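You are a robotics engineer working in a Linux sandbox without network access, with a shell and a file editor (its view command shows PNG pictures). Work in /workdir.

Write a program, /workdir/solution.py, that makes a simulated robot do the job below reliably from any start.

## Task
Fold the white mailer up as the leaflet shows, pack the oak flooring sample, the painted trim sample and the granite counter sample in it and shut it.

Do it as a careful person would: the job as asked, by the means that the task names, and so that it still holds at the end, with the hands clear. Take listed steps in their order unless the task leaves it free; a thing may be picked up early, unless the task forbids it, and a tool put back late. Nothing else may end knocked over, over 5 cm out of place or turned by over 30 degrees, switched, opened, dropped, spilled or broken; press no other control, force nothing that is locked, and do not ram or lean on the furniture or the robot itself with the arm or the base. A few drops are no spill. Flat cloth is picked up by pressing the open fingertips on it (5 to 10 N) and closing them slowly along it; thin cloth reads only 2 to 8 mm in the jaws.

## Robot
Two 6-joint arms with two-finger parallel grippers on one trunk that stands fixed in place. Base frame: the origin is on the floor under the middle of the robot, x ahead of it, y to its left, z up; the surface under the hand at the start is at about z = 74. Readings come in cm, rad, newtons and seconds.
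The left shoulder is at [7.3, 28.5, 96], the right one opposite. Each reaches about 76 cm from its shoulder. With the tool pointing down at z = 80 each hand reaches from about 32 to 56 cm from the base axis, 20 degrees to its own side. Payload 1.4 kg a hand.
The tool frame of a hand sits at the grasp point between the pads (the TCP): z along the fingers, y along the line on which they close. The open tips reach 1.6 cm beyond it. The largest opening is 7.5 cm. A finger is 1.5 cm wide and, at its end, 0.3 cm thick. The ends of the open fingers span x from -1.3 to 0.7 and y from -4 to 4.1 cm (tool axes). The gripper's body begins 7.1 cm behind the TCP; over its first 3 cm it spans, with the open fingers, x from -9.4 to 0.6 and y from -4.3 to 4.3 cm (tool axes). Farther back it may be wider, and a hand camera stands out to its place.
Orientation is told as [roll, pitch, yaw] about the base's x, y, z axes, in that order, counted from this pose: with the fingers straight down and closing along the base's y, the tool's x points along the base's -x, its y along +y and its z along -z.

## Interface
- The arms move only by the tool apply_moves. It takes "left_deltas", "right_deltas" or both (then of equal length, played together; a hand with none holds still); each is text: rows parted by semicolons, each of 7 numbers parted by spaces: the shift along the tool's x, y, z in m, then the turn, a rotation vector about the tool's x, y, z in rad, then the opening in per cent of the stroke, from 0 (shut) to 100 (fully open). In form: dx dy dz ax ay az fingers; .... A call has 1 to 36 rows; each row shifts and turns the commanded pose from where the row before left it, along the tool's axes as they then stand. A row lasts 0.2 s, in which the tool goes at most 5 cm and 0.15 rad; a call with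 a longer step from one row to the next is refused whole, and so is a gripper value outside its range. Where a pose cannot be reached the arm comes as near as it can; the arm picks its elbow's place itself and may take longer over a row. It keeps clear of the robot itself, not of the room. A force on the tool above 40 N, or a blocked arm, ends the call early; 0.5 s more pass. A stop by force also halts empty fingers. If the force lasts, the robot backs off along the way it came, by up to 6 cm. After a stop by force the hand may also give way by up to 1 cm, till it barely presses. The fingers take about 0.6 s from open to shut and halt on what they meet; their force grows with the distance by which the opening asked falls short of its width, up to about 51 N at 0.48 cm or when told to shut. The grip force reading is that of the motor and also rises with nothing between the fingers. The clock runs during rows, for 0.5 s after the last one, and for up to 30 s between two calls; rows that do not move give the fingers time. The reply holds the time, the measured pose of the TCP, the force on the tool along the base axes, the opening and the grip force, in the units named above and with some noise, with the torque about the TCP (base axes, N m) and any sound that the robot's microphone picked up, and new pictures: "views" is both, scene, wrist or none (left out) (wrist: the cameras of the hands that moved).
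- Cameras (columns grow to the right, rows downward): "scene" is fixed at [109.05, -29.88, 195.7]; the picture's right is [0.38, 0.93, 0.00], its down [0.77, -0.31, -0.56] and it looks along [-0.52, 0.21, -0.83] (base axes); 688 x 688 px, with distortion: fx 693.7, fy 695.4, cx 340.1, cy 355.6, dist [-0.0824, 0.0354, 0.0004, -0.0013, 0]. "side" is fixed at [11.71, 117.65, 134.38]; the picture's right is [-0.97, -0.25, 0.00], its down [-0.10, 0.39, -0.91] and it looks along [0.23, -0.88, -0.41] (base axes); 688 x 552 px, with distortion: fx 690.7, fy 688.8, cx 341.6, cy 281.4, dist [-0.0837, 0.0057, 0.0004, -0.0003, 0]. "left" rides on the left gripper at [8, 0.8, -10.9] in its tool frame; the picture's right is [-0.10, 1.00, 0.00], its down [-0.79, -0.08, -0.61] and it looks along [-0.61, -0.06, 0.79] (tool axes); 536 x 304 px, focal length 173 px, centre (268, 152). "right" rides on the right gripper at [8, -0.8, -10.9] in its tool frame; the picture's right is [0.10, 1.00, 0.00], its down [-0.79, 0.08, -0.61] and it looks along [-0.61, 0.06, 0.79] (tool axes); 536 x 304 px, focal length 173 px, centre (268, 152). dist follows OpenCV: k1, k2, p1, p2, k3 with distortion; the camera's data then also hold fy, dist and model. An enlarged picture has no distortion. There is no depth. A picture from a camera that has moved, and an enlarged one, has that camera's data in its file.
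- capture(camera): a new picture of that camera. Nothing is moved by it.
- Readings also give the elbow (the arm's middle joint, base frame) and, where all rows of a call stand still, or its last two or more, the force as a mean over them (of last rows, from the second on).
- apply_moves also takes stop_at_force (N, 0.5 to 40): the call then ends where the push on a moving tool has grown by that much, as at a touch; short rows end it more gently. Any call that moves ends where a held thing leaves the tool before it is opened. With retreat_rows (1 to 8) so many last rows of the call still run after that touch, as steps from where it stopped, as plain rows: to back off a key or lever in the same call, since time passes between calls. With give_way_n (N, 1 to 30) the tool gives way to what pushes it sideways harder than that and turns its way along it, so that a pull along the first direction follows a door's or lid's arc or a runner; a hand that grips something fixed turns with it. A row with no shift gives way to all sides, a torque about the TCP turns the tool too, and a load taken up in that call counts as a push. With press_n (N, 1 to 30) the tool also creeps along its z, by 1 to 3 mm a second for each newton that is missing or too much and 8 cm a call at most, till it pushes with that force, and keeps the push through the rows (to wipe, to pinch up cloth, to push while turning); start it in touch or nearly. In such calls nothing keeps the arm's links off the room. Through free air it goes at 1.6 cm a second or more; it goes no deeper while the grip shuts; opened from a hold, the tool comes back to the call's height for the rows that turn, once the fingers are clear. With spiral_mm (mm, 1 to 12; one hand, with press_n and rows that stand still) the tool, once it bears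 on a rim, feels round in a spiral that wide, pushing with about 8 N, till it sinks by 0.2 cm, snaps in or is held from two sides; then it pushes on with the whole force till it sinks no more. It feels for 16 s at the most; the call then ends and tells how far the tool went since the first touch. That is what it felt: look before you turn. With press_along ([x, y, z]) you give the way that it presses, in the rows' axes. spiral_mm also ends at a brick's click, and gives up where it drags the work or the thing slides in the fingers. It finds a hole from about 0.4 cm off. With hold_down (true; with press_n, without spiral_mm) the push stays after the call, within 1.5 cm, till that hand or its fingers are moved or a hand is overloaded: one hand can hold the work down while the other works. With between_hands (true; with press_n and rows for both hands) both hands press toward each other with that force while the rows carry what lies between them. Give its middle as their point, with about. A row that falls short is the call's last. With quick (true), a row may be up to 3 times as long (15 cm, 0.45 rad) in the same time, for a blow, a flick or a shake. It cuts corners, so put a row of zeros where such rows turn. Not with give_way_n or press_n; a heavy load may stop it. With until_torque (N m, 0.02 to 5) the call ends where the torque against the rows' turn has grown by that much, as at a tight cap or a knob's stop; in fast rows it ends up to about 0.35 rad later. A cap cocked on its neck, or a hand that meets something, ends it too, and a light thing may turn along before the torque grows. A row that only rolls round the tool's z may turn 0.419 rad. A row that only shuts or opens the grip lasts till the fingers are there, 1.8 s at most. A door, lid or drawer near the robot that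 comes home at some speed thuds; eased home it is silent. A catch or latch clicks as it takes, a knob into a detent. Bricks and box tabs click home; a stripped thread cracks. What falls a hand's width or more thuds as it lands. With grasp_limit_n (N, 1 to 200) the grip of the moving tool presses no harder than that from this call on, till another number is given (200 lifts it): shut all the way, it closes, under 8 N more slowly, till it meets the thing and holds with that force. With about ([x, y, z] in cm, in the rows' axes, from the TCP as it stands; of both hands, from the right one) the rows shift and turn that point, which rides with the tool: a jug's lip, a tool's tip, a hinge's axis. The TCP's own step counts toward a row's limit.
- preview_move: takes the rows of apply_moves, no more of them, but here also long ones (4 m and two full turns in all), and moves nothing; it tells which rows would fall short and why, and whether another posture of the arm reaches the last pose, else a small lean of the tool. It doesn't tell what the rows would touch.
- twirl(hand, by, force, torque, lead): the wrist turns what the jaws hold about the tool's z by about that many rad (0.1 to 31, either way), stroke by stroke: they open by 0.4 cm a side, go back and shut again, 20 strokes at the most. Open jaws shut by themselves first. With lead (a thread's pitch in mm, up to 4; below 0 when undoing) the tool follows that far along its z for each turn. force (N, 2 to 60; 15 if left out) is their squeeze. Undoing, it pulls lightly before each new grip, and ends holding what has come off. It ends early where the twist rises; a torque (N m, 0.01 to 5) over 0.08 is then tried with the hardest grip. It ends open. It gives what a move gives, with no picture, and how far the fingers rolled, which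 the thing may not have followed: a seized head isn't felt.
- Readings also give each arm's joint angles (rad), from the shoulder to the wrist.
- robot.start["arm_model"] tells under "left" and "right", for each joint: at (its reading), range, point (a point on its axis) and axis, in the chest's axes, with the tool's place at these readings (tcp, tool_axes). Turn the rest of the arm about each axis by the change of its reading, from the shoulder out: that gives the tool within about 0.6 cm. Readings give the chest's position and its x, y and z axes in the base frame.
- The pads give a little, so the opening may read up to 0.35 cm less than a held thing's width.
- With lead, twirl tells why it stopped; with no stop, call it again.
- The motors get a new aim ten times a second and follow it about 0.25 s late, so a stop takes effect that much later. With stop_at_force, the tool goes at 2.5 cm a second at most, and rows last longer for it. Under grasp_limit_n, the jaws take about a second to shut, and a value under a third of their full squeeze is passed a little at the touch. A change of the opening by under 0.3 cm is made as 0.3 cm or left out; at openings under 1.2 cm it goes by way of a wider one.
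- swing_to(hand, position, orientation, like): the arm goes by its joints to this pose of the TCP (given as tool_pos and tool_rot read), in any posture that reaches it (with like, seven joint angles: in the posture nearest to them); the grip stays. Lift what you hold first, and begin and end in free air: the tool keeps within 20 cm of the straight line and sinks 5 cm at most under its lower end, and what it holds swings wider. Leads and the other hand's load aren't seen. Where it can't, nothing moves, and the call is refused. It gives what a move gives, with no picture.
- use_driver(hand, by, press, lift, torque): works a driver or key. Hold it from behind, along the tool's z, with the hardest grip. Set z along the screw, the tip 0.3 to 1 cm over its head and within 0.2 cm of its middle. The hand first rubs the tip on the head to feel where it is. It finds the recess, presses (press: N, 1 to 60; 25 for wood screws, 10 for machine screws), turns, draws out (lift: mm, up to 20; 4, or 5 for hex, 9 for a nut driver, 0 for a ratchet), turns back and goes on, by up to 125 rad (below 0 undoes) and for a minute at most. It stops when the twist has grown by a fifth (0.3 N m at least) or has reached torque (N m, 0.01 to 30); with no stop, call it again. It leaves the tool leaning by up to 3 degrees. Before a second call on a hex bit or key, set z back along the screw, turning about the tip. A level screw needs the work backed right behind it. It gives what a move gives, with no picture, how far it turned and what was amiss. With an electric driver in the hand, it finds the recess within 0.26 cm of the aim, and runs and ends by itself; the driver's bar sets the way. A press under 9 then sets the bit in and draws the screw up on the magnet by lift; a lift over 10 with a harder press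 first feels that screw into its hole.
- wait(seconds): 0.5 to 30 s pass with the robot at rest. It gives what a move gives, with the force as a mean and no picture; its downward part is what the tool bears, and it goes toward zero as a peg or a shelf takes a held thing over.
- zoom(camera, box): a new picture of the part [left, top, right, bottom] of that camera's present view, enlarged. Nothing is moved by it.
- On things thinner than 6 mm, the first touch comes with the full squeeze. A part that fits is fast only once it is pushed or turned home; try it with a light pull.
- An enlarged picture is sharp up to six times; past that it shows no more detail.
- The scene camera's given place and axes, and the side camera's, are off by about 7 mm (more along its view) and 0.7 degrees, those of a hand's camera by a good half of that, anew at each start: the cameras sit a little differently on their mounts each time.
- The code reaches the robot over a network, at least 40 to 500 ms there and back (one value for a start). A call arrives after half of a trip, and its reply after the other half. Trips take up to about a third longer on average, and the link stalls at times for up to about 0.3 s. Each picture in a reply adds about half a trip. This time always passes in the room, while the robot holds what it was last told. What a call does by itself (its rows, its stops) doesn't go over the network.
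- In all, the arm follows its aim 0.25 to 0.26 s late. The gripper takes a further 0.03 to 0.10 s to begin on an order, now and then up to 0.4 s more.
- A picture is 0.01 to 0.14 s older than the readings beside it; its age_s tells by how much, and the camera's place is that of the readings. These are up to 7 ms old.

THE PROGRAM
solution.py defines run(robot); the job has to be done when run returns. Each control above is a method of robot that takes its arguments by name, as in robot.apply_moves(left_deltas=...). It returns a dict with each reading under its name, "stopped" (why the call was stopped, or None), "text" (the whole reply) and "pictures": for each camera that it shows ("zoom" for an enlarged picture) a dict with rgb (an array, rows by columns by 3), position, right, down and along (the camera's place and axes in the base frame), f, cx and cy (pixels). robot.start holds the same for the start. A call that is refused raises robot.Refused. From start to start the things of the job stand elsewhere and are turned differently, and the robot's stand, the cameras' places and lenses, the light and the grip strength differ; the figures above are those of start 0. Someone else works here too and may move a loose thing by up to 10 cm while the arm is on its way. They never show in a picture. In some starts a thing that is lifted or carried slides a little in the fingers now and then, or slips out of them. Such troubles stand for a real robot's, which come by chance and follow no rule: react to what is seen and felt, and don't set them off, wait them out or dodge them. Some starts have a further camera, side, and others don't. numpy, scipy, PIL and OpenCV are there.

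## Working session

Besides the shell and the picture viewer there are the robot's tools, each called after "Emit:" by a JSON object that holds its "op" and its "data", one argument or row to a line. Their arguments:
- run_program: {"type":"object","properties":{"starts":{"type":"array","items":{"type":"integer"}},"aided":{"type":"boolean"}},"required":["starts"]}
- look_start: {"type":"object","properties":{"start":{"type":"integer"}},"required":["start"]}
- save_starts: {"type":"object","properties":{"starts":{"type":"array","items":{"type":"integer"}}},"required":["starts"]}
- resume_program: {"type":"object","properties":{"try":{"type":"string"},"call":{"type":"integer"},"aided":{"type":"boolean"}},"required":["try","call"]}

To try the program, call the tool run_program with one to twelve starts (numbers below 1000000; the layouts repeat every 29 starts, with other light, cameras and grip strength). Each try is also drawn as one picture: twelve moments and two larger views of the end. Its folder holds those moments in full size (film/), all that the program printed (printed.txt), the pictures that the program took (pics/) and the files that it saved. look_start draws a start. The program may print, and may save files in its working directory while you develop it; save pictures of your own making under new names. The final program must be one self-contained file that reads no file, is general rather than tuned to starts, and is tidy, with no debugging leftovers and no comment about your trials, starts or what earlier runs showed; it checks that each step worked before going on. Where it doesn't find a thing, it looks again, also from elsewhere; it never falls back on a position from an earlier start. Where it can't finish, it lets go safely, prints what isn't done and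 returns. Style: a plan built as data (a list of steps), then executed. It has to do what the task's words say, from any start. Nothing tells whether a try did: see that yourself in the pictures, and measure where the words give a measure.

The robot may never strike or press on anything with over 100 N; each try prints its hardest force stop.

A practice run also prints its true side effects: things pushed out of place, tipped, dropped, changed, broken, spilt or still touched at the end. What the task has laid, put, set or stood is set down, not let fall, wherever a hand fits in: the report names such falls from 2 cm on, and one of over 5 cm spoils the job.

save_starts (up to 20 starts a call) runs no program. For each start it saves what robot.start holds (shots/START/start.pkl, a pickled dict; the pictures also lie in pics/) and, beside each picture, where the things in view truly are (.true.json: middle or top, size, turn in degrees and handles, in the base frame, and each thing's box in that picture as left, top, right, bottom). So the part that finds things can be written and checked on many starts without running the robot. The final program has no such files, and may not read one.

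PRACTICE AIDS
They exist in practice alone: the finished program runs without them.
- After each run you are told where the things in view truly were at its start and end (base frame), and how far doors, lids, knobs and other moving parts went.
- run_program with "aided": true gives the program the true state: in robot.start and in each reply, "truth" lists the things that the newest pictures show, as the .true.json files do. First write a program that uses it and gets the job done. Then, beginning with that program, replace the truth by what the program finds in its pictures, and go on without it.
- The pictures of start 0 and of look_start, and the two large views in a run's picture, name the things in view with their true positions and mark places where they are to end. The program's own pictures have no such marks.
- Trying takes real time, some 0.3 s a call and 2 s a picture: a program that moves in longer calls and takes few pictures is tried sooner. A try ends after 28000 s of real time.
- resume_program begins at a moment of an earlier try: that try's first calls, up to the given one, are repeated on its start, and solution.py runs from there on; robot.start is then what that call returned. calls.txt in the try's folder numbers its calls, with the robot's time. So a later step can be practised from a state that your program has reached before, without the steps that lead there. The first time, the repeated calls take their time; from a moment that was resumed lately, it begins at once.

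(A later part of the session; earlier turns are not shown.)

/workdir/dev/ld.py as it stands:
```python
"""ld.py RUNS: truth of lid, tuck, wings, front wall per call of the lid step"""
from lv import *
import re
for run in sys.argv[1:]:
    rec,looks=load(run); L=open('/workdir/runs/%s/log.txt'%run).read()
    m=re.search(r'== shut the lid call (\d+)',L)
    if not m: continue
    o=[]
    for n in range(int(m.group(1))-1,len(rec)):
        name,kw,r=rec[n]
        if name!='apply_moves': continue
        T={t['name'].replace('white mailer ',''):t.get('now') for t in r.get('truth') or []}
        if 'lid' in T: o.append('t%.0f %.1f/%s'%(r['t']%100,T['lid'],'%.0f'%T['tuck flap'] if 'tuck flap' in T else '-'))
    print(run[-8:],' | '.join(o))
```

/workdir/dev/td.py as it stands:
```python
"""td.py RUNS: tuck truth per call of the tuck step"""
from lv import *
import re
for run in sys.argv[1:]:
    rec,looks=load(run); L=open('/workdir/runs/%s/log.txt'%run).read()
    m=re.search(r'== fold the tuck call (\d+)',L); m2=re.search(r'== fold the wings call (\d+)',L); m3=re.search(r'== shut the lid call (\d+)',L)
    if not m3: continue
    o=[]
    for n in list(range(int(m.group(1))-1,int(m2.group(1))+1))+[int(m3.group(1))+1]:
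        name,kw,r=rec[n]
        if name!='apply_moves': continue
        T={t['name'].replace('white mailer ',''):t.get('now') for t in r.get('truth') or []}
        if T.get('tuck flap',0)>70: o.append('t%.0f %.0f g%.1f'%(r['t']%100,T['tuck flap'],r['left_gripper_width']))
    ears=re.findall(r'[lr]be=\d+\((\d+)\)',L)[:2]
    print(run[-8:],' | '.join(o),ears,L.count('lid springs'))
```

```bash
cd /workdir; sed -n '/fold the tuck/,$p' runs/054_start132/log.txt | cut -c1-200; cd dev; python3 ld.py 054_start132; python3 td.py $(cd ../runs; ls -d 054_start*) | cut -c1-200
```

```text
== fold the tuck call 273 t414
  L52 c277 t420 reach<hold_lid q0.86 [39.5  0.  -0.5] d [-0.2 -0.3 -0.5]
  L53 c281 t424 hold_lid<fold_tuck q0.84 [39.5 -0.1 -0.3] d [-0.2 -0.2 -0.3]
  L54 c292 t439 carry<fold_tuck q0.86 [39.  -0.  -2.3] d [-0.2 -0.2 -0.3] lwt=80(90) rw=172(172)
  L55 c296 t442 reach<fold_tuck q0.87 [39.   0.  -2.3] d [-0.2 -0.2 -0.3]
  L56 c307 t459 fold_tuck q0.92 [39.7  0.6 -6. ] d [-0.2  0.1 -0. ] tuck=81(81)
== fold the wings call 307 t459
  L57 c311 t462 reach<pinch_wing q0.87 [39.8  0.5 -6. ] d [-0.1 -0.1 -0. ]
  L58 c322 t479 fold_wings q0.88 [39.5  0.3 -5.5] d [-0.  -0.1 -0.5] lw=103(100) rw=102(104)
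  L59 c326 t483 square_wings<fold_wings q0.85 [39.3  0.2 -5.4] d [-0.2 -0.2 -0.4]
  L60 c330 t488 square_wings<fold_wings q0.84 [39.3  0.2 -5.4] d [-0.2 -0.2 -0.4] lw=96(96)
  L61 c334 t493 square_wings<fold_wings q0.85 [39.3  0.2 -5.4] d [-0.2 -0.2 -0.4] rw=95(95)
== shut the lid call 335 t497
  L62 c339 t500 reach<lower_lid q0.80 [39.3  0.2 -5.2] d [-0.2 -0.2 -0.2]
  L63 c344 t504 lower_lid<shut_lid q0.74 [38.8  0.2 -2.1] d [-0.1 -0.2 -1.1] lid=18(18) tuck=126(126)
  L64 c348 t507 lower_lid<shut_lid q0.73 [38.1  0.1 -0.9] d [ 0.  -0.4 -0.9] lid=36(37) tuck=134(135) lw=90(88)
     call 349 stopped in row 4 (left hand): the held thing left the tool; the commanded pose is now the measured one
     call 350 stopped in row 1 (left hand): the held thing left the tool; the commanded pose is now the measured one
     call 351 stopped in row 1 (left hand): the held thing left the tool; the commanded pose is now the measured one
  TROUBLE stopped in row 1 (left hand): the held thing left the tool; the commanded pose is now the measured one @ shut_lid>lower_lid>move>move>move>move call 351 | l tip [-1.9  4.9 10.8] gap 3.29 F [
     call 352 every row is in reach
     call 354 every row is in reach
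  L65 c358 t517 back_off q0.81 [38.   0.2 -3. ] d [-0.2 -0.2  0. ] tuck=82(81)
== shut the lid attempt 1 call 358 t517
  L66 c362 t521 reach<lower_lid q0.79 [38.   0.2 -2.9] d [-0.2 -0.2  0.1]
  L67 c367 t526 lower_lid<shut_lid q0.64 [36.7  1.  -2. ] d [-1.5  0.6  1. ] lid=42(49) tuck=111(103)
  L68 c371 t530 lower_lid<shut_lid q0.70 [38.   0.3 -3.4] d [-0.2 -0.1 -0.4] fw=83(90) lid=55(56)
  L69 c375 t533 lower_lid<shut_lid q0.61 [39.3 -0.8 -6.7] d [-0.2 -0.1 -0.7] lid=71(72) tuck=122(81)
  L70 c382 t555 shut_lid q0.89 [40.  -1.2 -8.5] d [-0.1 -0.2 -0.5] fw=91 lid=53 tuck=65 low=96(90)
  TROUBLE the lid springs up @ shut_lid call 382 | l tip [-17.2  35.1  16. ] gap 7.50 F [ 0.3  1.  -0.2] | r tip [-6.3 38.  16.7] gap 7.29 F [ 0.2  0.7 -2.9]
     call 383 every row is in reach
     call 385 every row is in reach
  L71 c389 t561 back_off q0.88 [40.  -1.1 -8.5] d [-0.1 -0.1 -0.5]
== shut the lid attempt 2 call 389 t561
  L72 c393 t567 reach<lower_lid q0.80 [39.9 -1.1 -8.4] d [-0.2 -0.1 -0.4]
  L73 c398 t572 lower_lid<shut_lid q0.39 LOST [40.2 -1.2 -8.3] d [-0.8  0.   2.7] lid=29(60) tuck=123(80) low=114(90)
  L74 c402 t575 lower_lid<shut_lid q0.53 LOST [ 41.1  -1.3 -12.5] d [ 0.  -0.1 -0.5] lid=63(66) low=94(90)
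  L75 c406 t578 lower_lid<shut_lid q0.75 [ 41.1  -1.3 -12.7] d [-0.  -0.1 -0.7] fw=97(91) lid=76(78)
  L76 c413 t599 shut_lid q0.91 [ 41.4  -1.4 -14. ] d [-0.1 -0.1 -0. ] lid=53 tuck=65 cpu 2.8
  TROUBLE the lid springs up @ shut_lid call 413 | l tip [-20.   33.3  16.2] gap 7.50 F [0.9 0.4 0.1] | r tip [-2.4 38.5 16.4] gap 7.38 F [0.3 0.4 0.5]
     call 414 every row is in reach
     call 416 every row is in reach
  L77 c420 t607 back_off q0.89 [ 41.4  -1.4 -14.2] d [-0.1 -0.1 -0.2]
== shut the lid attempt 3 call 420 t607
  L78 c424 t613 reach<lower_lid q0.80 [ 41.4  -1.4 -14.1] d [-0.1 -0.1 -0.1]
  L79 c429 t619 lower_lid<shut_lid q0.47 LOST [ 41.9  -1.8 -19.1] d [-0.7 -0.3 -1.1] fw=91(91) lid=18(58) tuck=113(82) lwt=86(90)
  L80 c433 t624 lower_lid<shut_lid q0.53 LOST [ 41.9  -1.4 -18.5] d [-0.8  0.2 -0.5] lid=57(65) tuck=120(82)
  L81 c437 t628 lower_lid<shut_lid q0.67 [ 42.6  -1.9 -18.5] d [-0.1 -0.3 -0.5] fw=97(91) lid=75(76) tuck=129(81)
  L82 c444 t650 shut_lid q0.82 [ 42.8  -1.9 -21.4] d [-0.4 -0.1 -0.4] lid=56 tuck=69
  TROUBLE the lid springs up @ shut_lid call 444 | l tip [-23.7  30.8  16.5] gap 7.50 F [2.1 1.  0.1] | r tip [ 2.8 38.5 16.2] gap 7.38 F [-1.1  0.3 -0.3]
== let go call 444 t650
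     call 445 every row is in reach
     call 447 every row is in reach
END t658 calls 448
start132 t100 -1.3/81 | t2 1.6/82 | t4 18.1/126 | t7 37.4/135 | t10 65.5/134 | t11 64.5/131 | t12 59.5/128 | t15 33.7/81 | t17 33.7/81 | t21 33.7/81 | t24 36.7/86 | t26 49.4/104 | t30 56.4/99 | t33 71.9/81 | t37 82.3/74 | t45 85.6/59 | t50 52.9/65 | t67 52.9/65 | t69 57.5/68 | t72 59.8/80 | t75 66.5/81 | t78 77.6/82 | t82 82.5/73 | t90 85.4/61 | t95 53.2/65 | t5 53.2/65 | t13 53.2/65 | t16 55.3/71 | t19 58.3/82 | t24 65.2/82 | t28 76.1/81 | t33 82.6/73 | t41 85.5/60 | t46 53.3/65 | t56 53.3/65
start131 t25 72 g6.2 | t26 94 g6.6 | t28 102 g6.6 | t29 115 g6.6 | t30 122 g6.6 | t35 125 g2.5 | t38 73 g6.0 | t76 73 g7.3 ['41', '88'] 0
start132 t49 102 g6.2 | t50 113 g6.6 | t51 125 g6.6 | t56 141 g2.6 | t59 81 g6.0 | t100 81 g7.3 ['42', '90'] 3
start133 t41 101 g6.2 | t43 122 g6.6 | t44 132 g6.6 | t49 144 g2.6 | t52 83 g6.0 | t84 83 g7.2 ['40', '92'] 0
start134 t64 100 g6.2 | t65 120 g6.6 | t66 135 g6.6 | t71 147 g2.6 | t74 85 g6.0 | t8 85 g7.5 ['41', '84'] 0
start136 t39 97 g6.2 | t40 111 g6.6 | t41 122 g6.6 | t46 134 g2.5 | t49 77 g6.0 | t7 77 g7.5 ['41', '92'] 0
start138 t21 102 g6.2 | t22 104 g6.7 | t23 126 g6.7 | t28 140 g2.6 | t31 80 g6.0 | t62 80 g7.5 ['42', '90'] 0
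start139 t4 98 g6.3 | t5 104 g6.6 | t6 118 g6.6 | t11 136 g2.6 | t14 77 g6.0 | t50 77 g7.3 ['43', '92'] 0
start140 t42 107 g6.2 | t44 113 g6.6 | t45 125 g6.6 | t51 142 g2.6 | t54 82 g6.0 | t14 82 g7.5 ['42', '88'] 0
start141 t23 99 g6.2 | t24 116 g6.6 | t26 130 g6.7 | t31 142 g2.7 | t34 82 g6.1 | t71 82 g7.5 ['42', '92'] 0
start142 t40 97 g6.2 | t41 115 g6.6 | t42 127 g6.6 | t48 141 g2.6 | t51 81 g6.0 | t90 81 g7.5 ['42', '90'] 0
start143 t40 96 g6.2 | t41 107 g6.7 | t42 119 g6.7 | t43 127 g6.7 | t48 137 g2.7 | t52 79 g6.0 | t89 79 g7.3 ['43', '91'] 0
```

```bash
cd /workdir; sed -n '/stand the box/,$p' runs/054_start137/log.txt | cut -c1-220; head -12 runs/054_start137/log.txt | cut -c1-200
```

```text
== stand the box free call 243 t375
  L49 c247 t378 carry<place_box q0.51 LOST [37.2 -0.1  0.5] d [-0.7  0.6  0.5]
  L50 c252 t383 place_box q0.57 [37.2  0.   0.7] d [-0.7  0.7  0.7]
== pack the oak flooring sample call 252 t383
  L51 c257 t392 find_sample<approach q0.71 [37.1  0.1  0.7] d [-0.8  0.8  0.7] lw=3(0)
     find oak f NONE d [4.  0.3 1. ]
  L52 c261 t398 survey<locate q0.87 [37.2  0.   0.8] d [-0.7  0.7  0.8]
  L53 c265 t401 survey<locate q0.75 [37.2 -0.1  0.5] d [-0.7  0.6  0.5]
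     find oak f [ 51.9  40.5 104. ] d [5.3 0.7 0. ]
  TROUBLE the oak flooring sample is not in the jaws @ pack>lay_in>grasp>check_load call 268 | l tip [14.4 40.6  0.8] gap 0.00 F [ 0.8 -0.4  3.3] | r tip [-10.7  36.8  15.9] gap 7.49 F [ 1.2 -0.5  0.2]
     call 269 every row is in reach
     call 271 every row is in reach
  L54 c275 t417 back_off q0.73 [37.1 -0.   0.8] d [-0.8  0.7  0.8]
== pack the oak flooring sample attempt 1 call 275 t417
  L55 c280 t427 find_sample<approach q0.69 [37.1  0.   1.2] d [-0.8  0.7  1.2]
     find oak f NONE d [4.7 0.3 4. ]
  L56 c284 t433 survey<locate q0.86 [37.2 -0.1  0.8] d [-0.7  0.6  0.8]
  L57 c288 t436 survey<locate q0.74 [37.2 -0.1  0.7] d [-0.7  0.6  0.7]
     find oak f [ 52.5  41.  100. ] d [5.3 0.8 0. ]
  TROUBLE the oak flooring sample is not in the jaws @ pack>lay_in>grasp>check_load call 291 | l tip [15.6 41.3  1.4] gap 0.00 F [-1.2  0.   1.7] | r tip [-10.7  36.8  15.6] gap 7.49 F [ 1.2 -0.3 -0.2]
     call 292 every row is in reach
     call 294 every row is in reach
  L58 c298 t452 back_off q0.72 [37.1  0.2  1. ] d [-0.8  0.9  1. ]
== pack the oak flooring sample attempt 2 call 298 t452
  L59 c303 t462 find_sample<approach q0.68 [37.1  0.2  1.3] d [-0.8  0.9  1.3] lwt=80(90)
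     find oak f NONE d [4.3 0.5 1. ]
  L60 c307 t467 survey<locate q0.85 [37.3 -0.1  0.9] d [-0.6  0.6  0.9]
  L61 c311 t470 survey<locate q0.75 [37.3 -0.1  0.7] d [-0.6  0.6  0.7]
     find oak f [ 53.5  41.2 100. ] d [5.3 0.8 1. ]
  TROUBLE the oak flooring sample is not in the jaws @ pack>lay_in>grasp>check_load call 314 | l tip [16.9 41.6  1.5] gap 0.00 F [-0.6 -0.1  2.1] | r tip [-10.6  36.7  15.8] gap 7.49 F [ 0.2 -0.1 -0.7]
     call 315 every row is in reach
     call 317 every row is in reach
  L62 c321 t485 back_off q0.68 [40.2  0.2 -1.5] d [ 2.3  0.9 -1.5]
== pack the oak flooring sample attempt 3 call 321 t485
  L63 c326 t495 find_sample<approach q0.73 [37.3  0.1  1.3] d [-0.6  0.8  1.3]
     find oak f NONE d [ 3.5  0.5 -1. ]
  L64 c330 t500 survey<locate q0.87 [37.3  0.1  0.9] d [-0.6  0.8  0.9]
  L65 c334 t503 survey<locate q0.74 [37.3  0.   0.6] d [-0.6  0.7  0.6] rwt=81(91)
     find oak f [ 55.5  41.7 101. ] d [5.5 0.9 0. ]
  TROUBLE the oak flooring sample is not in the jaws @ pack>lay_in>grasp>check_load call 337 | l tip [18.4 41.6  0.9] gap 0.00 F [-1.5  0.   0.8] | r tip [-10.8  36.9  16.1] gap 7.49 F [0.5 0.8 0.1]
     call 338 every row is in reach
     call 340 every row is in reach
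  L66 c344 t519 back_off q0.63 [37.4  0.2  1. ] d [-0.5  0.9  1. ]
== pack the oak flooring sample attempt 4 call 344 t519
  L67 c349 t529 find_sample<approach q0.67 [37.5  0.2  1.1] d [-0.4  0.9  1.1] rw=40(-0)
     find oak f NONE d [4.5 0.5 3. ]
  L68 c353 t534 survey<locate q0.85 [37.3  0.   0.9] d [-0.6  0.7  0.9] rw=-0(-0)
  L69 c357 t538 survey<locate q0.73 [37.3  0.   0.8] d [-0.6  0.7  0.8]
     find oak f [ 56.5  42.2 100. ] d [5.5 1.  2. ]
  TROUBLE the oak flooring sample is not in the jaws @ pack>lay_in>grasp>check_load call 360 | l tip [18.9 42.   0.8] gap 0.00 F [ 1.7 -0.3  2.5] | r tip [-10.6  36.9  15.9] gap 7.49 F [ 0.6 -0.3  0.1]
== let go call 360 t550
     call 361 every row is in reach
     call 363 every row is in reach
END t554 calls 364
== find the mailer and the samples call 0 t0
  L0 c4 t2 survey<locate q0.80 [42.  -0.9 -3.3] d [-0.6  0.4  0.7]
  L1 c8 t6 survey<locate q0.60 [41.8 -0.9 -3.8] d [-0.8  0.4  0.2]
     find oak f [ 50.6  40.1 105. ] d [4.  0.3 1. ]
     find paint [ 31.5 -20.2  81. ] d [-0.4  0.4  2. ]
     find grani [ 51.7 -37.5  32.5] d [-0.3  0.8 -0.5]
     work [36.5  0.   0. ] bench [38.  0.  0.]
== make room for the folding call 8 t6
  L2 c12 t12 find_sample<approach q0.57 [42.1 -0.8 -3.8] d [-0.5  0.5  0.2]
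     find paint [ 31.8 -19.8  79.2] d [-0.1  0.9  0.2]
  L3 c21 t26 find_sample<shift q0.62 [47.5 -1.  -3.3] d [4.9 0.3 0.7]
     find paint [ 33.  -34.2  90. ] d [-1.   0.5  0. ]
```

```bash
cd /workdir/dev; sed -n 239,272p src/30_eyes.py; sed -n 1,75p src/30_eyes.py; grep -n "def table" -B1 -A26 src/25_view.py; grep -n "def likeness" -B12 -A12 src/25_view.py; cat fs3.py | head -40
```

```text
    def outline(self, name):
        return placed(sample_outline(name), self.samples[name])

    def find(self, name, tables, near, radius):
        """Notes a sample's place on the table beside the mailer, if the views show it within the radius."""
        total = weight = 0
        for view, state in tables:
            colours, weights = view.table(state, 0.65 * THICKNESS)
            own, wood = likeness(colours, SAMPLES[name].colour), likeness(colours, "wood")
            taken = footprint([outline + state[:2] for outline in shadow(state, view.position)]) & (likeness(colours, "grey") > own / 2)
            for other in self.samples.keys() - {name}:
                taken |= footprint([self.outline(other)], 1) & (likeness(colours, SAMPLES[other].colour) > own / 2)
            total, weight = total + weights ** 2 * np.where(taken, -1, (own - wood) / (own + wood + 0.1)), weight + weights ** 2
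        turns = np.arange(0, 180, 5)
        scores = [matches(total / (weight + 0.2), [placed(sample_outline(name), (0, 0, turn))]) for turn in turns]
        place, score = best_place(scores, turns, near, radius)
        if score < SAMPLES[name].least_match:
            return False
        last = self.samples.get(name, place)[2]
        self.samples[name] = vec(*place[:2], last + wrapped(place[2] - last, 180))
        return True

    def find_again(self, name, radius):
        return self.find(name, [(view, self.state) for view in self.views], self.samples[name], radius)

    def free_table(self):
        """The cells where some view shows bare wood, the mailer or a sample."""
        free = footprint([placed(panel.outline, self.place) for panel in PANELS.values()] + list(map(self.outline, self.samples)), 2)
        for view, state in self.tables:
            colours, weights = view.table(state, 0)
            free |= (likeness(colours, "wood") > 0.4) & (weights > 0.7)
        return cv2.medianBlur(np.uint8(free), 7) > 0


# ---------------------------------------------------------------- finding things on the table

Sample = namedtuple("Sample", "length width colour least_match")
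THICKNESS = 1.6
SAMPLES = {"oak flooring sample": Sample(10, 5.4, "oak", 0.4), "painted trim sample": Sample(9, 5.4, "sage", 0.46),
           "granite counter sample": Sample(7.6, 5, "grey", 0.5)}
COLOURS = {"wood": ((0, 0, 0), (0.11, 0.03, 0.5)), "grey": ((0.42, 0, 0), (0.14, 0.045, 0.6)),
           "oak": ((-0.08, -0.07, -0.6), (0.25, 0.025, 0.32)), "sage": ((0.47, 0.12, 0), (0.14, 0.05, 0.5))}


def likeness(colours, kind):
    mean, spread = COLOURS[kind]
    return np.exp(-np.sum(((colours - mean) / spread) ** 2, 2) / 2)


def sample_outline(name):
    return vec((1, 1), (-1, 1), (-1, -1), (1, -1)) * SAMPLES[name][:2] / 2


def footprint(outlines, margin=0.0, origin=GRID[0, 0, :2], shape=GRID.shape[:2]):
    """The table's cells that the outlines, grown by the margin, cover."""
    cells = np.zeros(shape, np.uint8)
    for outline in outlines:
        cv2.fillPoly(cells, [np.int32(np.round((outline[:, 1::-1] - origin[::-1]) / CELL * 16))], 1, shift=4)
    return cv2.distanceTransform(1 - cells, cv2.DIST_L2, 5) * CELL <= margin


def matches(evidence, outlines):
    """For each cell: how well a patch of these outlines round it, with a clear rim, agrees with the evidence (-1 to 1)."""
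    half = int(min(45, np.abs(np.vstack(outlines)).max()) / CELL) + 6
    body, grown = (footprint(outlines, margin, vec(-half, -half) * CELL, (2 * half + 1,) * 2) for margin in (0, 2))
    rim = grown & ~body
    return cv2.filter2D(np.float32(evidence), -1, np.float32(body / body.sum() - rim / rim.sum()) / 2, borderType=cv2.BORDER_CONSTANT)


def best_place(scores, turns, near, radius):
    """The place and score of the peak in the maps, one for each turn, within a radius of a point."""
    scores = np.array(scores) * (np.linalg.norm(GRID[..., :2] - near[:2], axis=2) < radius)
    top = np.unravel_index(scores.argmax(), scores.shape)
    close = np.argwhere(scores >= scores[top] - 0.025)
    close = close[np.abs(close[:, 1:] - top[1:]).max(1) < 4]
    turn = turns[top[0]] + wrapped(turns[close[:, 0]] - turns[top[0]], 180).mean()
    return vec(*GRID[close[:, 1], close[:, 2], :2].mean(0), turn), scores[top]


def shadow(state, camera):
    """The panels' outlines as a camera sees them against the table, from the mailer's place."""
    outlines = [panel.outline @ turn.T + shift for panel, turn, shift in zip(PANELS.values(), *panel_frames(state[PLACE], state[ANGLES]))]
    return [(camera + (points - camera) * (camera[2] - TABLE) / np.maximum(2, camera[2] - points[:, 2:]))[:, :2] - state[:2]
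            for points in outlines]


def camera_axes(picture):
    return Rotation.from_matrix(np.column_stack([picture[axis] for axis in ("right", "down", "along")])).as_matrix()


def mount_error(picture, position, axes, gap):
    """How far a hand's camera sits off its given place in the tool's axes, by the open fingertips; None if they don't show."""
    centre, equations = vec(picture["cx"], picture["cy"]), []
    for finger in SIDES:
        tip = (vec(0.55, finger * (gap / 2 + 0.17), 1.6) - position) @ axes
        left, top = np.round(tip[:2] / tip[2] * picture["f"] + centre).astype(int) - 14
        patch = cv2.resize(np.float32(picture["rgb"][top:top + 29, left:left + 29, 0]), None, fx=4, fy=4, interpolation=cv2.INTER_CUBIC)
        dark, light = np.percentile(patch, (4, 70))
        blobs = cv2.connectedComponents(np.uint8(patch < (dark + light) / 2))[1]
        rows, columns = np.nonzero(blobs == np.bincount(blobs[-1], blobs[-1] > 0).argmax())
        if light < 2 * dark or rows.min() == 0:
            return None
        u, v = (vec(columns[rows < rows.min() + 6].mean(), rows.min() + 4) / 4 - 0.375 + (left, top) - centre) / picture["f"]
        equations += [(1, 0, -u, tip[0] - u * tip[2]), (0, 1, -v, tip[1] - v * tip[2])]
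    error, misfit = np.linalg.lstsq(np.array(equations)[:, :3], np.array(equations)[:, 3], rcond=None)[:2]
    return axes @ error if misfit[0] < 0.02 else None


Fit = namedtuple("Fit", "merit share state covariance doubts")
119-
120:    def table(self, state, height):
121-        """The table's cells at a height: their blueness, greenness and brightness beside the wood's, and their weights."""
122-        pixels, depths = self.project(GRID + height * Z, state)
123-        colours, shown = self.sample(self.colours, pixels), self.shows(pixels, depths)
124-        near = colours[shown & (np.abs(seen_from(state[PLACE], GRID) - (11, 0)) < (23, 55)).all(2)]
125-        if len(near) < 500:
126-            return colours, np.zeros(shown.shape)
127-        near = near[near[:, 2] > np.median(near[:, 2]) - 0.5]
128-        warmest = np.sort(near[:, 0])[min(len(near) // 4, 500)]
129-        wood = np.median(near[near[:, 0] < warmest + 0.17], 0)
130-        distances = np.linalg.norm(GRID - self.position, axis=2)
131-        return colours - wood, shown * np.minimum(8, self.f / distances * (self.position[2] - TABLE) / distances)
132-
133-    def sight(self, state, chosen):
134-        """Works out where the chosen marks should show, on the card's face toward the camera."""
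135-        turns, shifts = panel_frames(state[PLACE], state[ANGLES])
136-        position, axes = self.camera(state)
137-        bends = np.r_[0, state[ANGLES]][MARK_PANEL] * MARK_CREASE
138-        marks = np.flatnonzero(chosen & (~MARK_CREASE | (np.abs(bends) > 25)))
139-        panels, eyes = MARK_PANEL[marks], np.einsum("nji,nj->ni", turns, position - shifts)
140-        face = np.sign(eyes[panels, 2:] - CARD / 2) * CARD / 2
141-        flat = MARK_POINT[marks] + face * (Z - MARK_OUT[marks] * np.clip(bends[marks, None] / 90, -1, 1))
142-        points, outs = apply(turns[panels], flat) + shifts[panels], apply(turns[panels], MARK_OUT[marks])
143-        pixels, depths = self.project(points, state)
144-
145-        local = np.einsum("nji,nmj->nmi", turns, points - shifts[:, None])
146-        drop = eyes[:, None, 2] - local[..., 2]
"""scores in local finds"""
from lv import *
import multiprocessing as mp
def one(d):
    run=d.split('/')[-1]; rec,looks=load(run); T={}; out=[]; lines=open(d+'/log.txt').read().split('\n')
    for i,L in enumerate(looks):
        if not L['tag'].startswith('find_sample'): continue
        for _,_,r in rec[:L['call']+1]:
            for t in r.get('truth') or []:
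                if 'sample' in t['name'] and 'goal' not in t['name']: T[t['name']]=vec(*t['centre'],t['yaw'])
        k=[n for n,l in enumerate(lines) if l.startswith('  L%d '%i)][0]
        if 'find ' not in lines[k+1]: continue
        name=[n for n in SAMPLES if n[:5] in lines[k+1]][0]
        E=eyes_of(L); E.state=L['state']; E.samples={n:p[[0,1,3]] for n,p in T.items() if abs(p[2]-74.8)<.3}
        if name not in E.samples: continue
        got={}; tr=T[name]
        def bp(scores,turns,near,radius):
            S=np.array(scores).max(0); dist=np.linalg.norm(GRID[...,:2]-tr[:2],axis=2)
            got['t']=(S[dist<3].max(),S[(dist>7)&(dist<20)].max()); return BP(scores,turns,near,radius)
        g=Eyes.find.__globals__; BP=g['best_place']; g['best_place']=bp; E.find_again(name,13); g['best_place']=BP
        out.append((name[:3],*got['t'],run,i))
    return out
if __name__=='__main__':
    with mp.Pool(2) as p: R=sum(p.map(one,[d for a in sys.argv[1:] for d in sorted(glob.glob('/workdir/runs/%s*'%a))]),[])
    for n in('oak','pai','gra'):
        r=[x for x in R if x[0]==n]; print(n,len(r),'true',[('%.2f'%x[1],x[3][:],x[4]) for x in sorted(r,key=lambda x:x[1])[:6]],'med %.2f'%np.median([x[1] for x in r])); print('   false',[('%.2f'%x[2],x[3][:],x[4]) for x in sorted(r,key=lambda x:-x[2])[:5]])
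```

```bash
cd /workdir/dev; python3 lv.py 054_start137 1 51
```

```text
(no output)
```

View /workdir/pics/m.png

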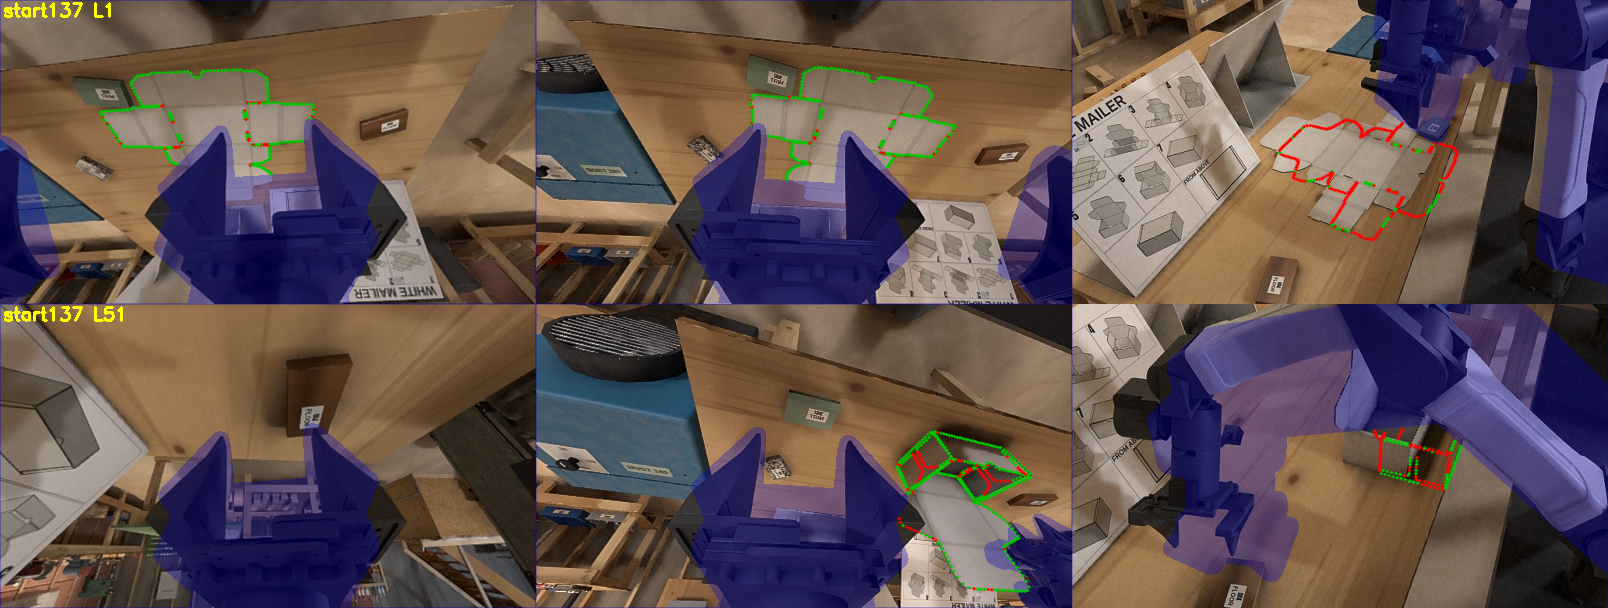

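```bash
cd /workdir/dev; sed -n 76,221p src/30_eyes.py; sed -n 1,20p src/25_view.py;  sed -n 166,229p src/25_view.py; cat lv.py
```

```text
Fit.__doc__ = "A fit's merit, the share of the cut edges that it meets, its result and the creases whose panels it misses."


class Eyes:
    """Keeps track of the mailer, the samples, the free table and the errors of the arms' readings."""

    JOINT_ERROR = vec(0.5, 0.5, 0.6, 1.2, 1.1, 1.6)
    DRIFT = np.r_[1.2, 1.2, 4, np.full(len(CREASES), 2), np.tile(0.4 * JOINT_ERROR, 2), np.full(6, 0.02)]

    def __init__(self, rig):
        self.rig, self.views, self.tables, self.samples = rig, [], [], {}
        self.state = np.r_[38, np.zeros(STATE_SIZE - 1)]
        self.covariance = np.diag(np.r_[self.DRIFT[PLACE], np.ones(len(CREASES)), np.tile(self.JOINT_ERROR, 2), [0.7] * 5, 1.5] ** 2)
        self.scene = rig.robot.start["pictures"]["scene"]
        self.mounts, self.mount_errors = {}, {side: [] for side in SIDES}
        for side, arm in rig.arms.items():
            picture, (position, turn) = rig.robot.start["pictures"][arm.name], arm.reading
            self.mounts[side] = (picture["position"] - position) @ turn, turn.T @ camera_axes(picture)
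            self.hand_view(side, picture)

    @property
    def place(self):
        return self.state[PLACE].copy()

    def angle(self, crease, side=None):
        return self.state[ENTRY[sided(side, crease)]]

    def rolled(self, side):
        return sum(self.angle(crease, side) for crease in ("outer wall", "wall top", "inner wall")) > 200

    def inner_rise(self, side):
        """How steeply an inner wall's edge stands off the flat side's last crease."""
        turn, shift = (frames[PARTS.index(sided(side, "inner wall"))] for frames in panel_frames(np.zeros(3), self.state[ANGLES]))
        _, y, z = turn @ vec(0, side * 23.8, 0) + shift
        return np.degrees(np.arctan2(z - TABLE, side * y - 16.9))

    def rims(self):
        """Points along all the mailer's edges."""
        turns, shifts = panel_frames(self.place, self.state[ANGLES])
        return apply(turns[MARK_PANEL], MARK_POINT) + shifts[MARK_PANEL]

    def hand_view(self, side, picture):
        arm, (position, axes), errors = self.rig.arms[side], self.mounts[side], self.mount_errors[side]
        error = mount_error(picture, position, axes, arm.gap) if arm.gap > 7 else None
        errors += [] if error is None else [error]
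        shift = camera_axes(picture) @ axes.T @ np.median(errors or [np.zeros(3)], 0)
        return View(picture, picture["position"] + shift, camera_axes(picture), ERRORS[side], screws(*arm.chain(arm.joints)[2:]))

    def scene_view(self, middle, radius):
        """The fixed camera's view of a ball."""
        scene, axes = self.scene, camera_axes(self.scene)
        local = (middle - scene["position"]) @ axes
        box = np.r_[local[:2] - radius, local[:2] + radius] / local[2] * scene["f"] + (scene["cx"], scene["cy"]) * 2
        box = np.clip(box, (0, 0, 60, 60), np.tile(scene["rgb"].shape[1::-1], 2) - (60, 60, 0, 0))
        picture = self.rig.robot.zoom(camera="scene", box=[int(edge) for edge in box])["pictures"]["zoom"]
        errors = np.vstack([screws(np.tile(scene["position"], (3, 1)), axes.T), np.hstack([np.zeros((3, 3)), axes.T])])
        return View(picture, scene["position"], axes, ERRORS["scene"], errors)

    def shoot(self, middle, radius):
        self.views = [self.hand_view(side, self.rig.robot.capture(camera=NAME[side])["pictures"][NAME[side]]) for side in SIDES]
        self.views.append(self.scene_view(middle, radius))
        self.hide_arms()

    def hide_arms(self):
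        for side, arm in self.rig.arms.items():
            hand, rest = arm_solids(arm, arm.joints + np.radians(self.state[ERRORS[side]]))
            for view in self.views:
                if view.part == ERRORS[side]:
                    view.hide(hand, self.state, 0.3)
                else:
                    view.hide(hand + rest, self.state, 0.8)

    def outside(self):
        """The marks that no rolled side has swallowed."""
        return ~np.isin(MARK_PANEL, [PARTS.index(sided(side, name)) for side in SIDES if self.rolled(side)
                                     for name in ("floor", "front ear", "back ear", "inner wall")])

    def fit(self, mean, covariance, singly=False):
        """Fits the steady panels to the views, all at once or singly, then tries the loose creases' angles, then fits all."""
        def steady(creases):
            return self.outside() & ~MOVED_BY[:, [ENTRY[crease] for crease in creases]].any(1)[MARK_PANEL]

        spreads = np.sqrt(np.diag(covariance))
        loose = [crease for crease in CREASES if spreads[ENTRY[crease]] > 12 and "top" not in crease]
        state, narrowed = mean, covariance
        for views in [[view] for view in self.views[::-1]] if singly else [self.views]:
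            state, narrowed = refine(views, state, state, narrowed, steady(loose), len(DICE))
        state = refine(self.views, state, mean, covariance, steady(loose))[0]
        for number, crease in enumerate(loose):
            chosen = steady(loose[number + 1:]) & MOVED_BY[MARK_PANEL, ENTRY[crease]]
            state = scan(self.views, state, crease, spreads[ENTRY[crease]], chosen)
        for _ in range(3):
            state, narrowed = refine(self.views, state, mean, covariance, self.outside())
        marks, met = support(self.views, state, self.outside())
        cut = ~MARK_CREASE[marks]
        seen, missed = (np.bincount(MARK_PANEL[marks], weights, len(PARTS)) for weights in (cut, cut & (met < 0.2)))
        return Fit(merit(met), 1 - (missed.sum() + 10) / (seen.sum() + 10), state, narrowed, (missed > 0.5 * seen + 4)[1:])

    def search(self, radius, turns):
        """The mailer's place by its white patch on the table, in the views from well above it."""
        turns, scores = np.arange(-turns, turns + 1, 5), 0
        height = self.rims()[:, 2].max() - TABLE
        for view in self.views:
            if view.position[2] - TABLE > min(45, 15 + 2 * height):
                colours, weights = view.table(self.state, CARD)
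                evidence = (likeness(colours, "grey") - likeness(colours, "wood")) * (weights > 0.5)
                scores += np.array([matches(evidence, shadow(self.state + turn * np.eye(STATE_SIZE)[2], view.position)) for turn in turns])
        return best_place(scores, self.place[2] + turns, self.place, radius)[0]

    def expect(self, crease, angle, spread):
        """Notes that a crease has been worked: about where it should stand, give or take the spread."""
        entry = ENTRY[crease]
        self.covariance[entry] = self.covariance[:, entry] = 0
        self.state[entry], self.covariance[entry, entry] = angle, spread ** 2

    def expect_at(self, place):
        """Notes where the mailer should have got to; the further it has gone, the less sure that is."""
        self.covariance[PLACE, PLACE] += np.diag(((place - self.place) / 4) ** 2)
        self.state[PLACE] = place

    def update(self, radius, turns):
        """Fits the mailer to the views, near its last place or else anywhere within the radius; tells whether it shows."""
        def best(*fits):
            return max(fits, key=lambda fit: fit.merit)

        def at(place):
            return np.r_[place, self.state[PLACE.stop:]]

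        covariance = self.covariance + np.diag(self.DRIFT ** 2)
        fit = best(self.fit(self.state, covariance), self.fit(self.state, covariance, True))
        if fit.share < 0.75:
            places = [self.search(radius, turns), fit.state[PLACE], *(self.place + vec((3, 0, 0), (-3, 0, 0), (0, 3, 0), (0, -3, 0)))]
            fit = best(fit, *(self.fit(at(place), covariance, True) for place in places))
        if fit.doubts.any():
            covariance[ANGLES, ANGLES] += np.diag(fit.doubts * 22 ** 2)
            again = self.fit(at(fit.state[PLACE]), covariance)
            fit = best(fit, again._replace(merit=again.merit - 3))
        return self.accept(fit)

    def accept(self, fit):
        if fit.share > 0.55:
            self.state, self.covariance = fit.state, fit.covariance
            for side, arm in self.rig.arms.items():
                arm.offset = np.radians(self.state[ERRORS[side]])
        return fit.share > 0.55

# ---------------------------------------------------------------- fitting the blank to pictures

# A state holds the mailer's place, its creases' angles, the errors of each arm's joint readings (degrees)
# and those of the fixed camera's axes (degrees) and place.
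PLACE, ANGLES = slice(0, 3), slice(3, 19)
ERRORS = {LEFT: slice(19, 25), RIGHT: slice(25, 31), "scene": slice(31, 37)}
ENTRY = {name: ANGLES.start + number for number, name in enumerate(CREASES)}
STATE_SIZE = 37


def blank_labels():
    """A map of the flat blank, 20 cells to the cm, that holds each panel's number (255 beside it)."""
    labels = np.full((1200, 1200), 255, np.uint8)
    for number, panel in enumerate(PANELS.values()):
        cv2.fillPoly(labels, [np.int32(np.round(panel.outline[:, :2] * 20 + 600))], number)
    return labels


def label_at(points):
    cells = np.clip(np.round(points[..., :2] * 20 + 600), 0, 1199).astype(int)
        normals = (sight.normals * sight.steps[:, None])[:, None]
        line = sight.pixels[:, None] + np.arange(-span - 1, span + 2)[:, None] * normals
        one, two = (self.sample(self.features, line + way * normals[..., ::-1] * (1, -1)) for way in (1.5, -1.5))
        drop, skew = (one + two)[:, :-2] / 2 - (one + two)[:, 2:] / 2, np.abs(one - two)[:, 1:-1]
        rise = np.where(MARK_CREASE[sight.marks, None, None], (0.7, 1), (0, 0.5))
        strength = np.maximum(0, np.maximum(drop, -rise * drop) - 0.8 * skew) @ (1.5, 1)
        clear = self.shows(line, sight.depths[:, None])
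        return np.tanh(strength / 0.4) * (clear[:, :-2] & clear[:, 2:])


def peaks(edges):
    """The steps of each row's strongest edges, and their strengths."""
    before, here, after = edges[:, :-2], edges[:, 1:-1], edges[:, 2:]
    strengths = here * ((here > before) & (here >= after))
    steps = np.arange(here.shape[1]) - here.shape[1] // 2 + (after - before) / np.maximum(1e-3, 4 * here - 2 * (before + after))
    best = np.argsort(-strengths, axis=1)[:, :5]
    return np.take_along_axis(steps, best, 1), np.take_along_axis(strengths, best, 1)


CLUTTER, TRUST = 0.12, 0.3
DICE = np.random.default_rng(0).normal(size=(40, STATE_SIZE)) * np.linspace(0, 1.6, 40)[:, None]


def refine(views, state, mean, covariance, chosen, tries=1):
    """Moves the state to where the marks best meet the pictures' edges; gives it with its new covariance.

    With several tries, starts scattered like the covariance are each drawn to edges ever nearer, and the best one wins.
    """
    sights = [view.sight(state, chosen) for view in views]
    found = [peaks(view.edges(sight, 36 if tries > 1 else 10)) for view, sight in zip(views, sights)]
    slopes, steps, strengths = (np.vstack(part) for part in ([sight.slopes for sight in sights], *zip(*found)))
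    prior, spread = np.linalg.inv(covariance), np.sum(slopes @ covariance * slopes, 1)
    shifts = DICE[:tries] @ np.linalg.cholesky(covariance).T
    for haze in (0.2, 0.1, 0.04, 0.015, 0.005, 0, 0) if tries > 1 else (0.01, 0, 0):
        blur = 1.2 + np.minimum(haze * spread, 60)
        misses = steps - (shifts @ slopes.T)[..., None]
        fits = strengths * np.exp(-misses ** 2 / (2 * blur[:, None]))
        weights = TRUST * fits / ((CLUTTER + fits.sum(2)) * blur)[..., None]
        information = prior + (slopes.T * weights.sum(2)[:, None]) @ slopes
        wanted = np.sum(weights * steps, 2) @ slopes + prior @ (mean - state)
        shifts = np.linalg.solve(information, wanted[..., None])[..., 0]
    strays = state + shifts - mean
    best = np.argmax(TRUST * np.log(CLUTTER + fits.sum(2)).sum(1) - np.sum(strays @ prior * strays, 1) / 2)
    return state + shifts[best], np.linalg.inv(information[best])


def support(views, state, chosen):
    """The chosen marks in view, and how well each is met by an edge (0 to 1)."""
    sights = [view.sight(state, chosen) for view in views]
    return (np.concatenate([sight.marks for sight in sights]),
            np.concatenate([(view.edges(sight, 2) * (0.5, 0.9, 1, 0.9, 0.5)).max(1) for view, sight in zip(views, sights)]))


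def merit(met):
    return TRUST * np.log((CLUTTER + met) / 0.3).sum()


def scan(views, state, crease, spread, chosen):
    """The state with one crease at the angle that the pictures bear out best; a wall's top shares the inner wall's bend."""
    way = np.mean([np.eye(STATE_SIZE)[ENTRY[name]] for name in (crease, crease.replace("inner wall", "wall top"))], 0)
    return state + way * max(np.arange(-3.2 * spread, 3.2 * spread, 3.5),
                             key=lambda change: merit(support(views, state + change * way, chosen)[1]) - (change / spread) ** 2 / 2)


"""lv.py RUN L# [L#...] : draws recorded looks"""
from vlib import *
def load(run): return pickle.load(open('/workdir/runs/%s/rec.pkl'%run,'rb'))
class Stub:
    def __init__(s,**k): s.__dict__.update(k)
def eyes_of(L):
    E=Eyes.__new__(Eyes); E.state,E.covariance=L['prior'][0].copy(),L['prior'][1].copy(); arms={}
    for s,(q,g) in L['arms'].items(): a=Arm.__new__(Arm); a.side,a.base,a.joints,a.gap=s,vec(6,30*s,96),q,g; a.key=Key(0,0,0 if 4.8<g<5.5 else g,0,0); arms[s]=a
    E.rig=Stub(arms=arms); E.views=[View(dict(rgb=cv2.imdecode(j,1),f=f,cx=c[0],cy=c[1]),p,ax,part,err) for j,f,c,p,ax,part,err in L['views']]; E.hide_arms(); return E
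def truth_at(rec,n):
    A={}; P=None
    for _,_,r in rec[:n+1]:
        for t in r.get('truth') or []:
            m=t['name']
            if m=='white mailer': P=vec(*t['centre'][:2],wrapped(t['yaw']+90))
            elif 'now' in t and m.startswith('white mailer'): A[m[13:].replace('lid wing','wing').replace('tuck flap','tuck')]=t['now']
    return P,vec(*[A.get(c,0) for c in CREASES])
if __name__=='__main__':
    ims=[]; run=None
    for a in sys.argv[1:]:
        if '_' in a: run=a; rec,looks=load(run); continue
        L=looks[int(a)]; ims+=draw(eyes_of(L).views,L['state'],run[4:]+' L'+a)
    sheet(ims)
```

```bash
cd /workdir/dev; python3 lv.py 054_start137 0 1 2
```

```text
(no output)
```

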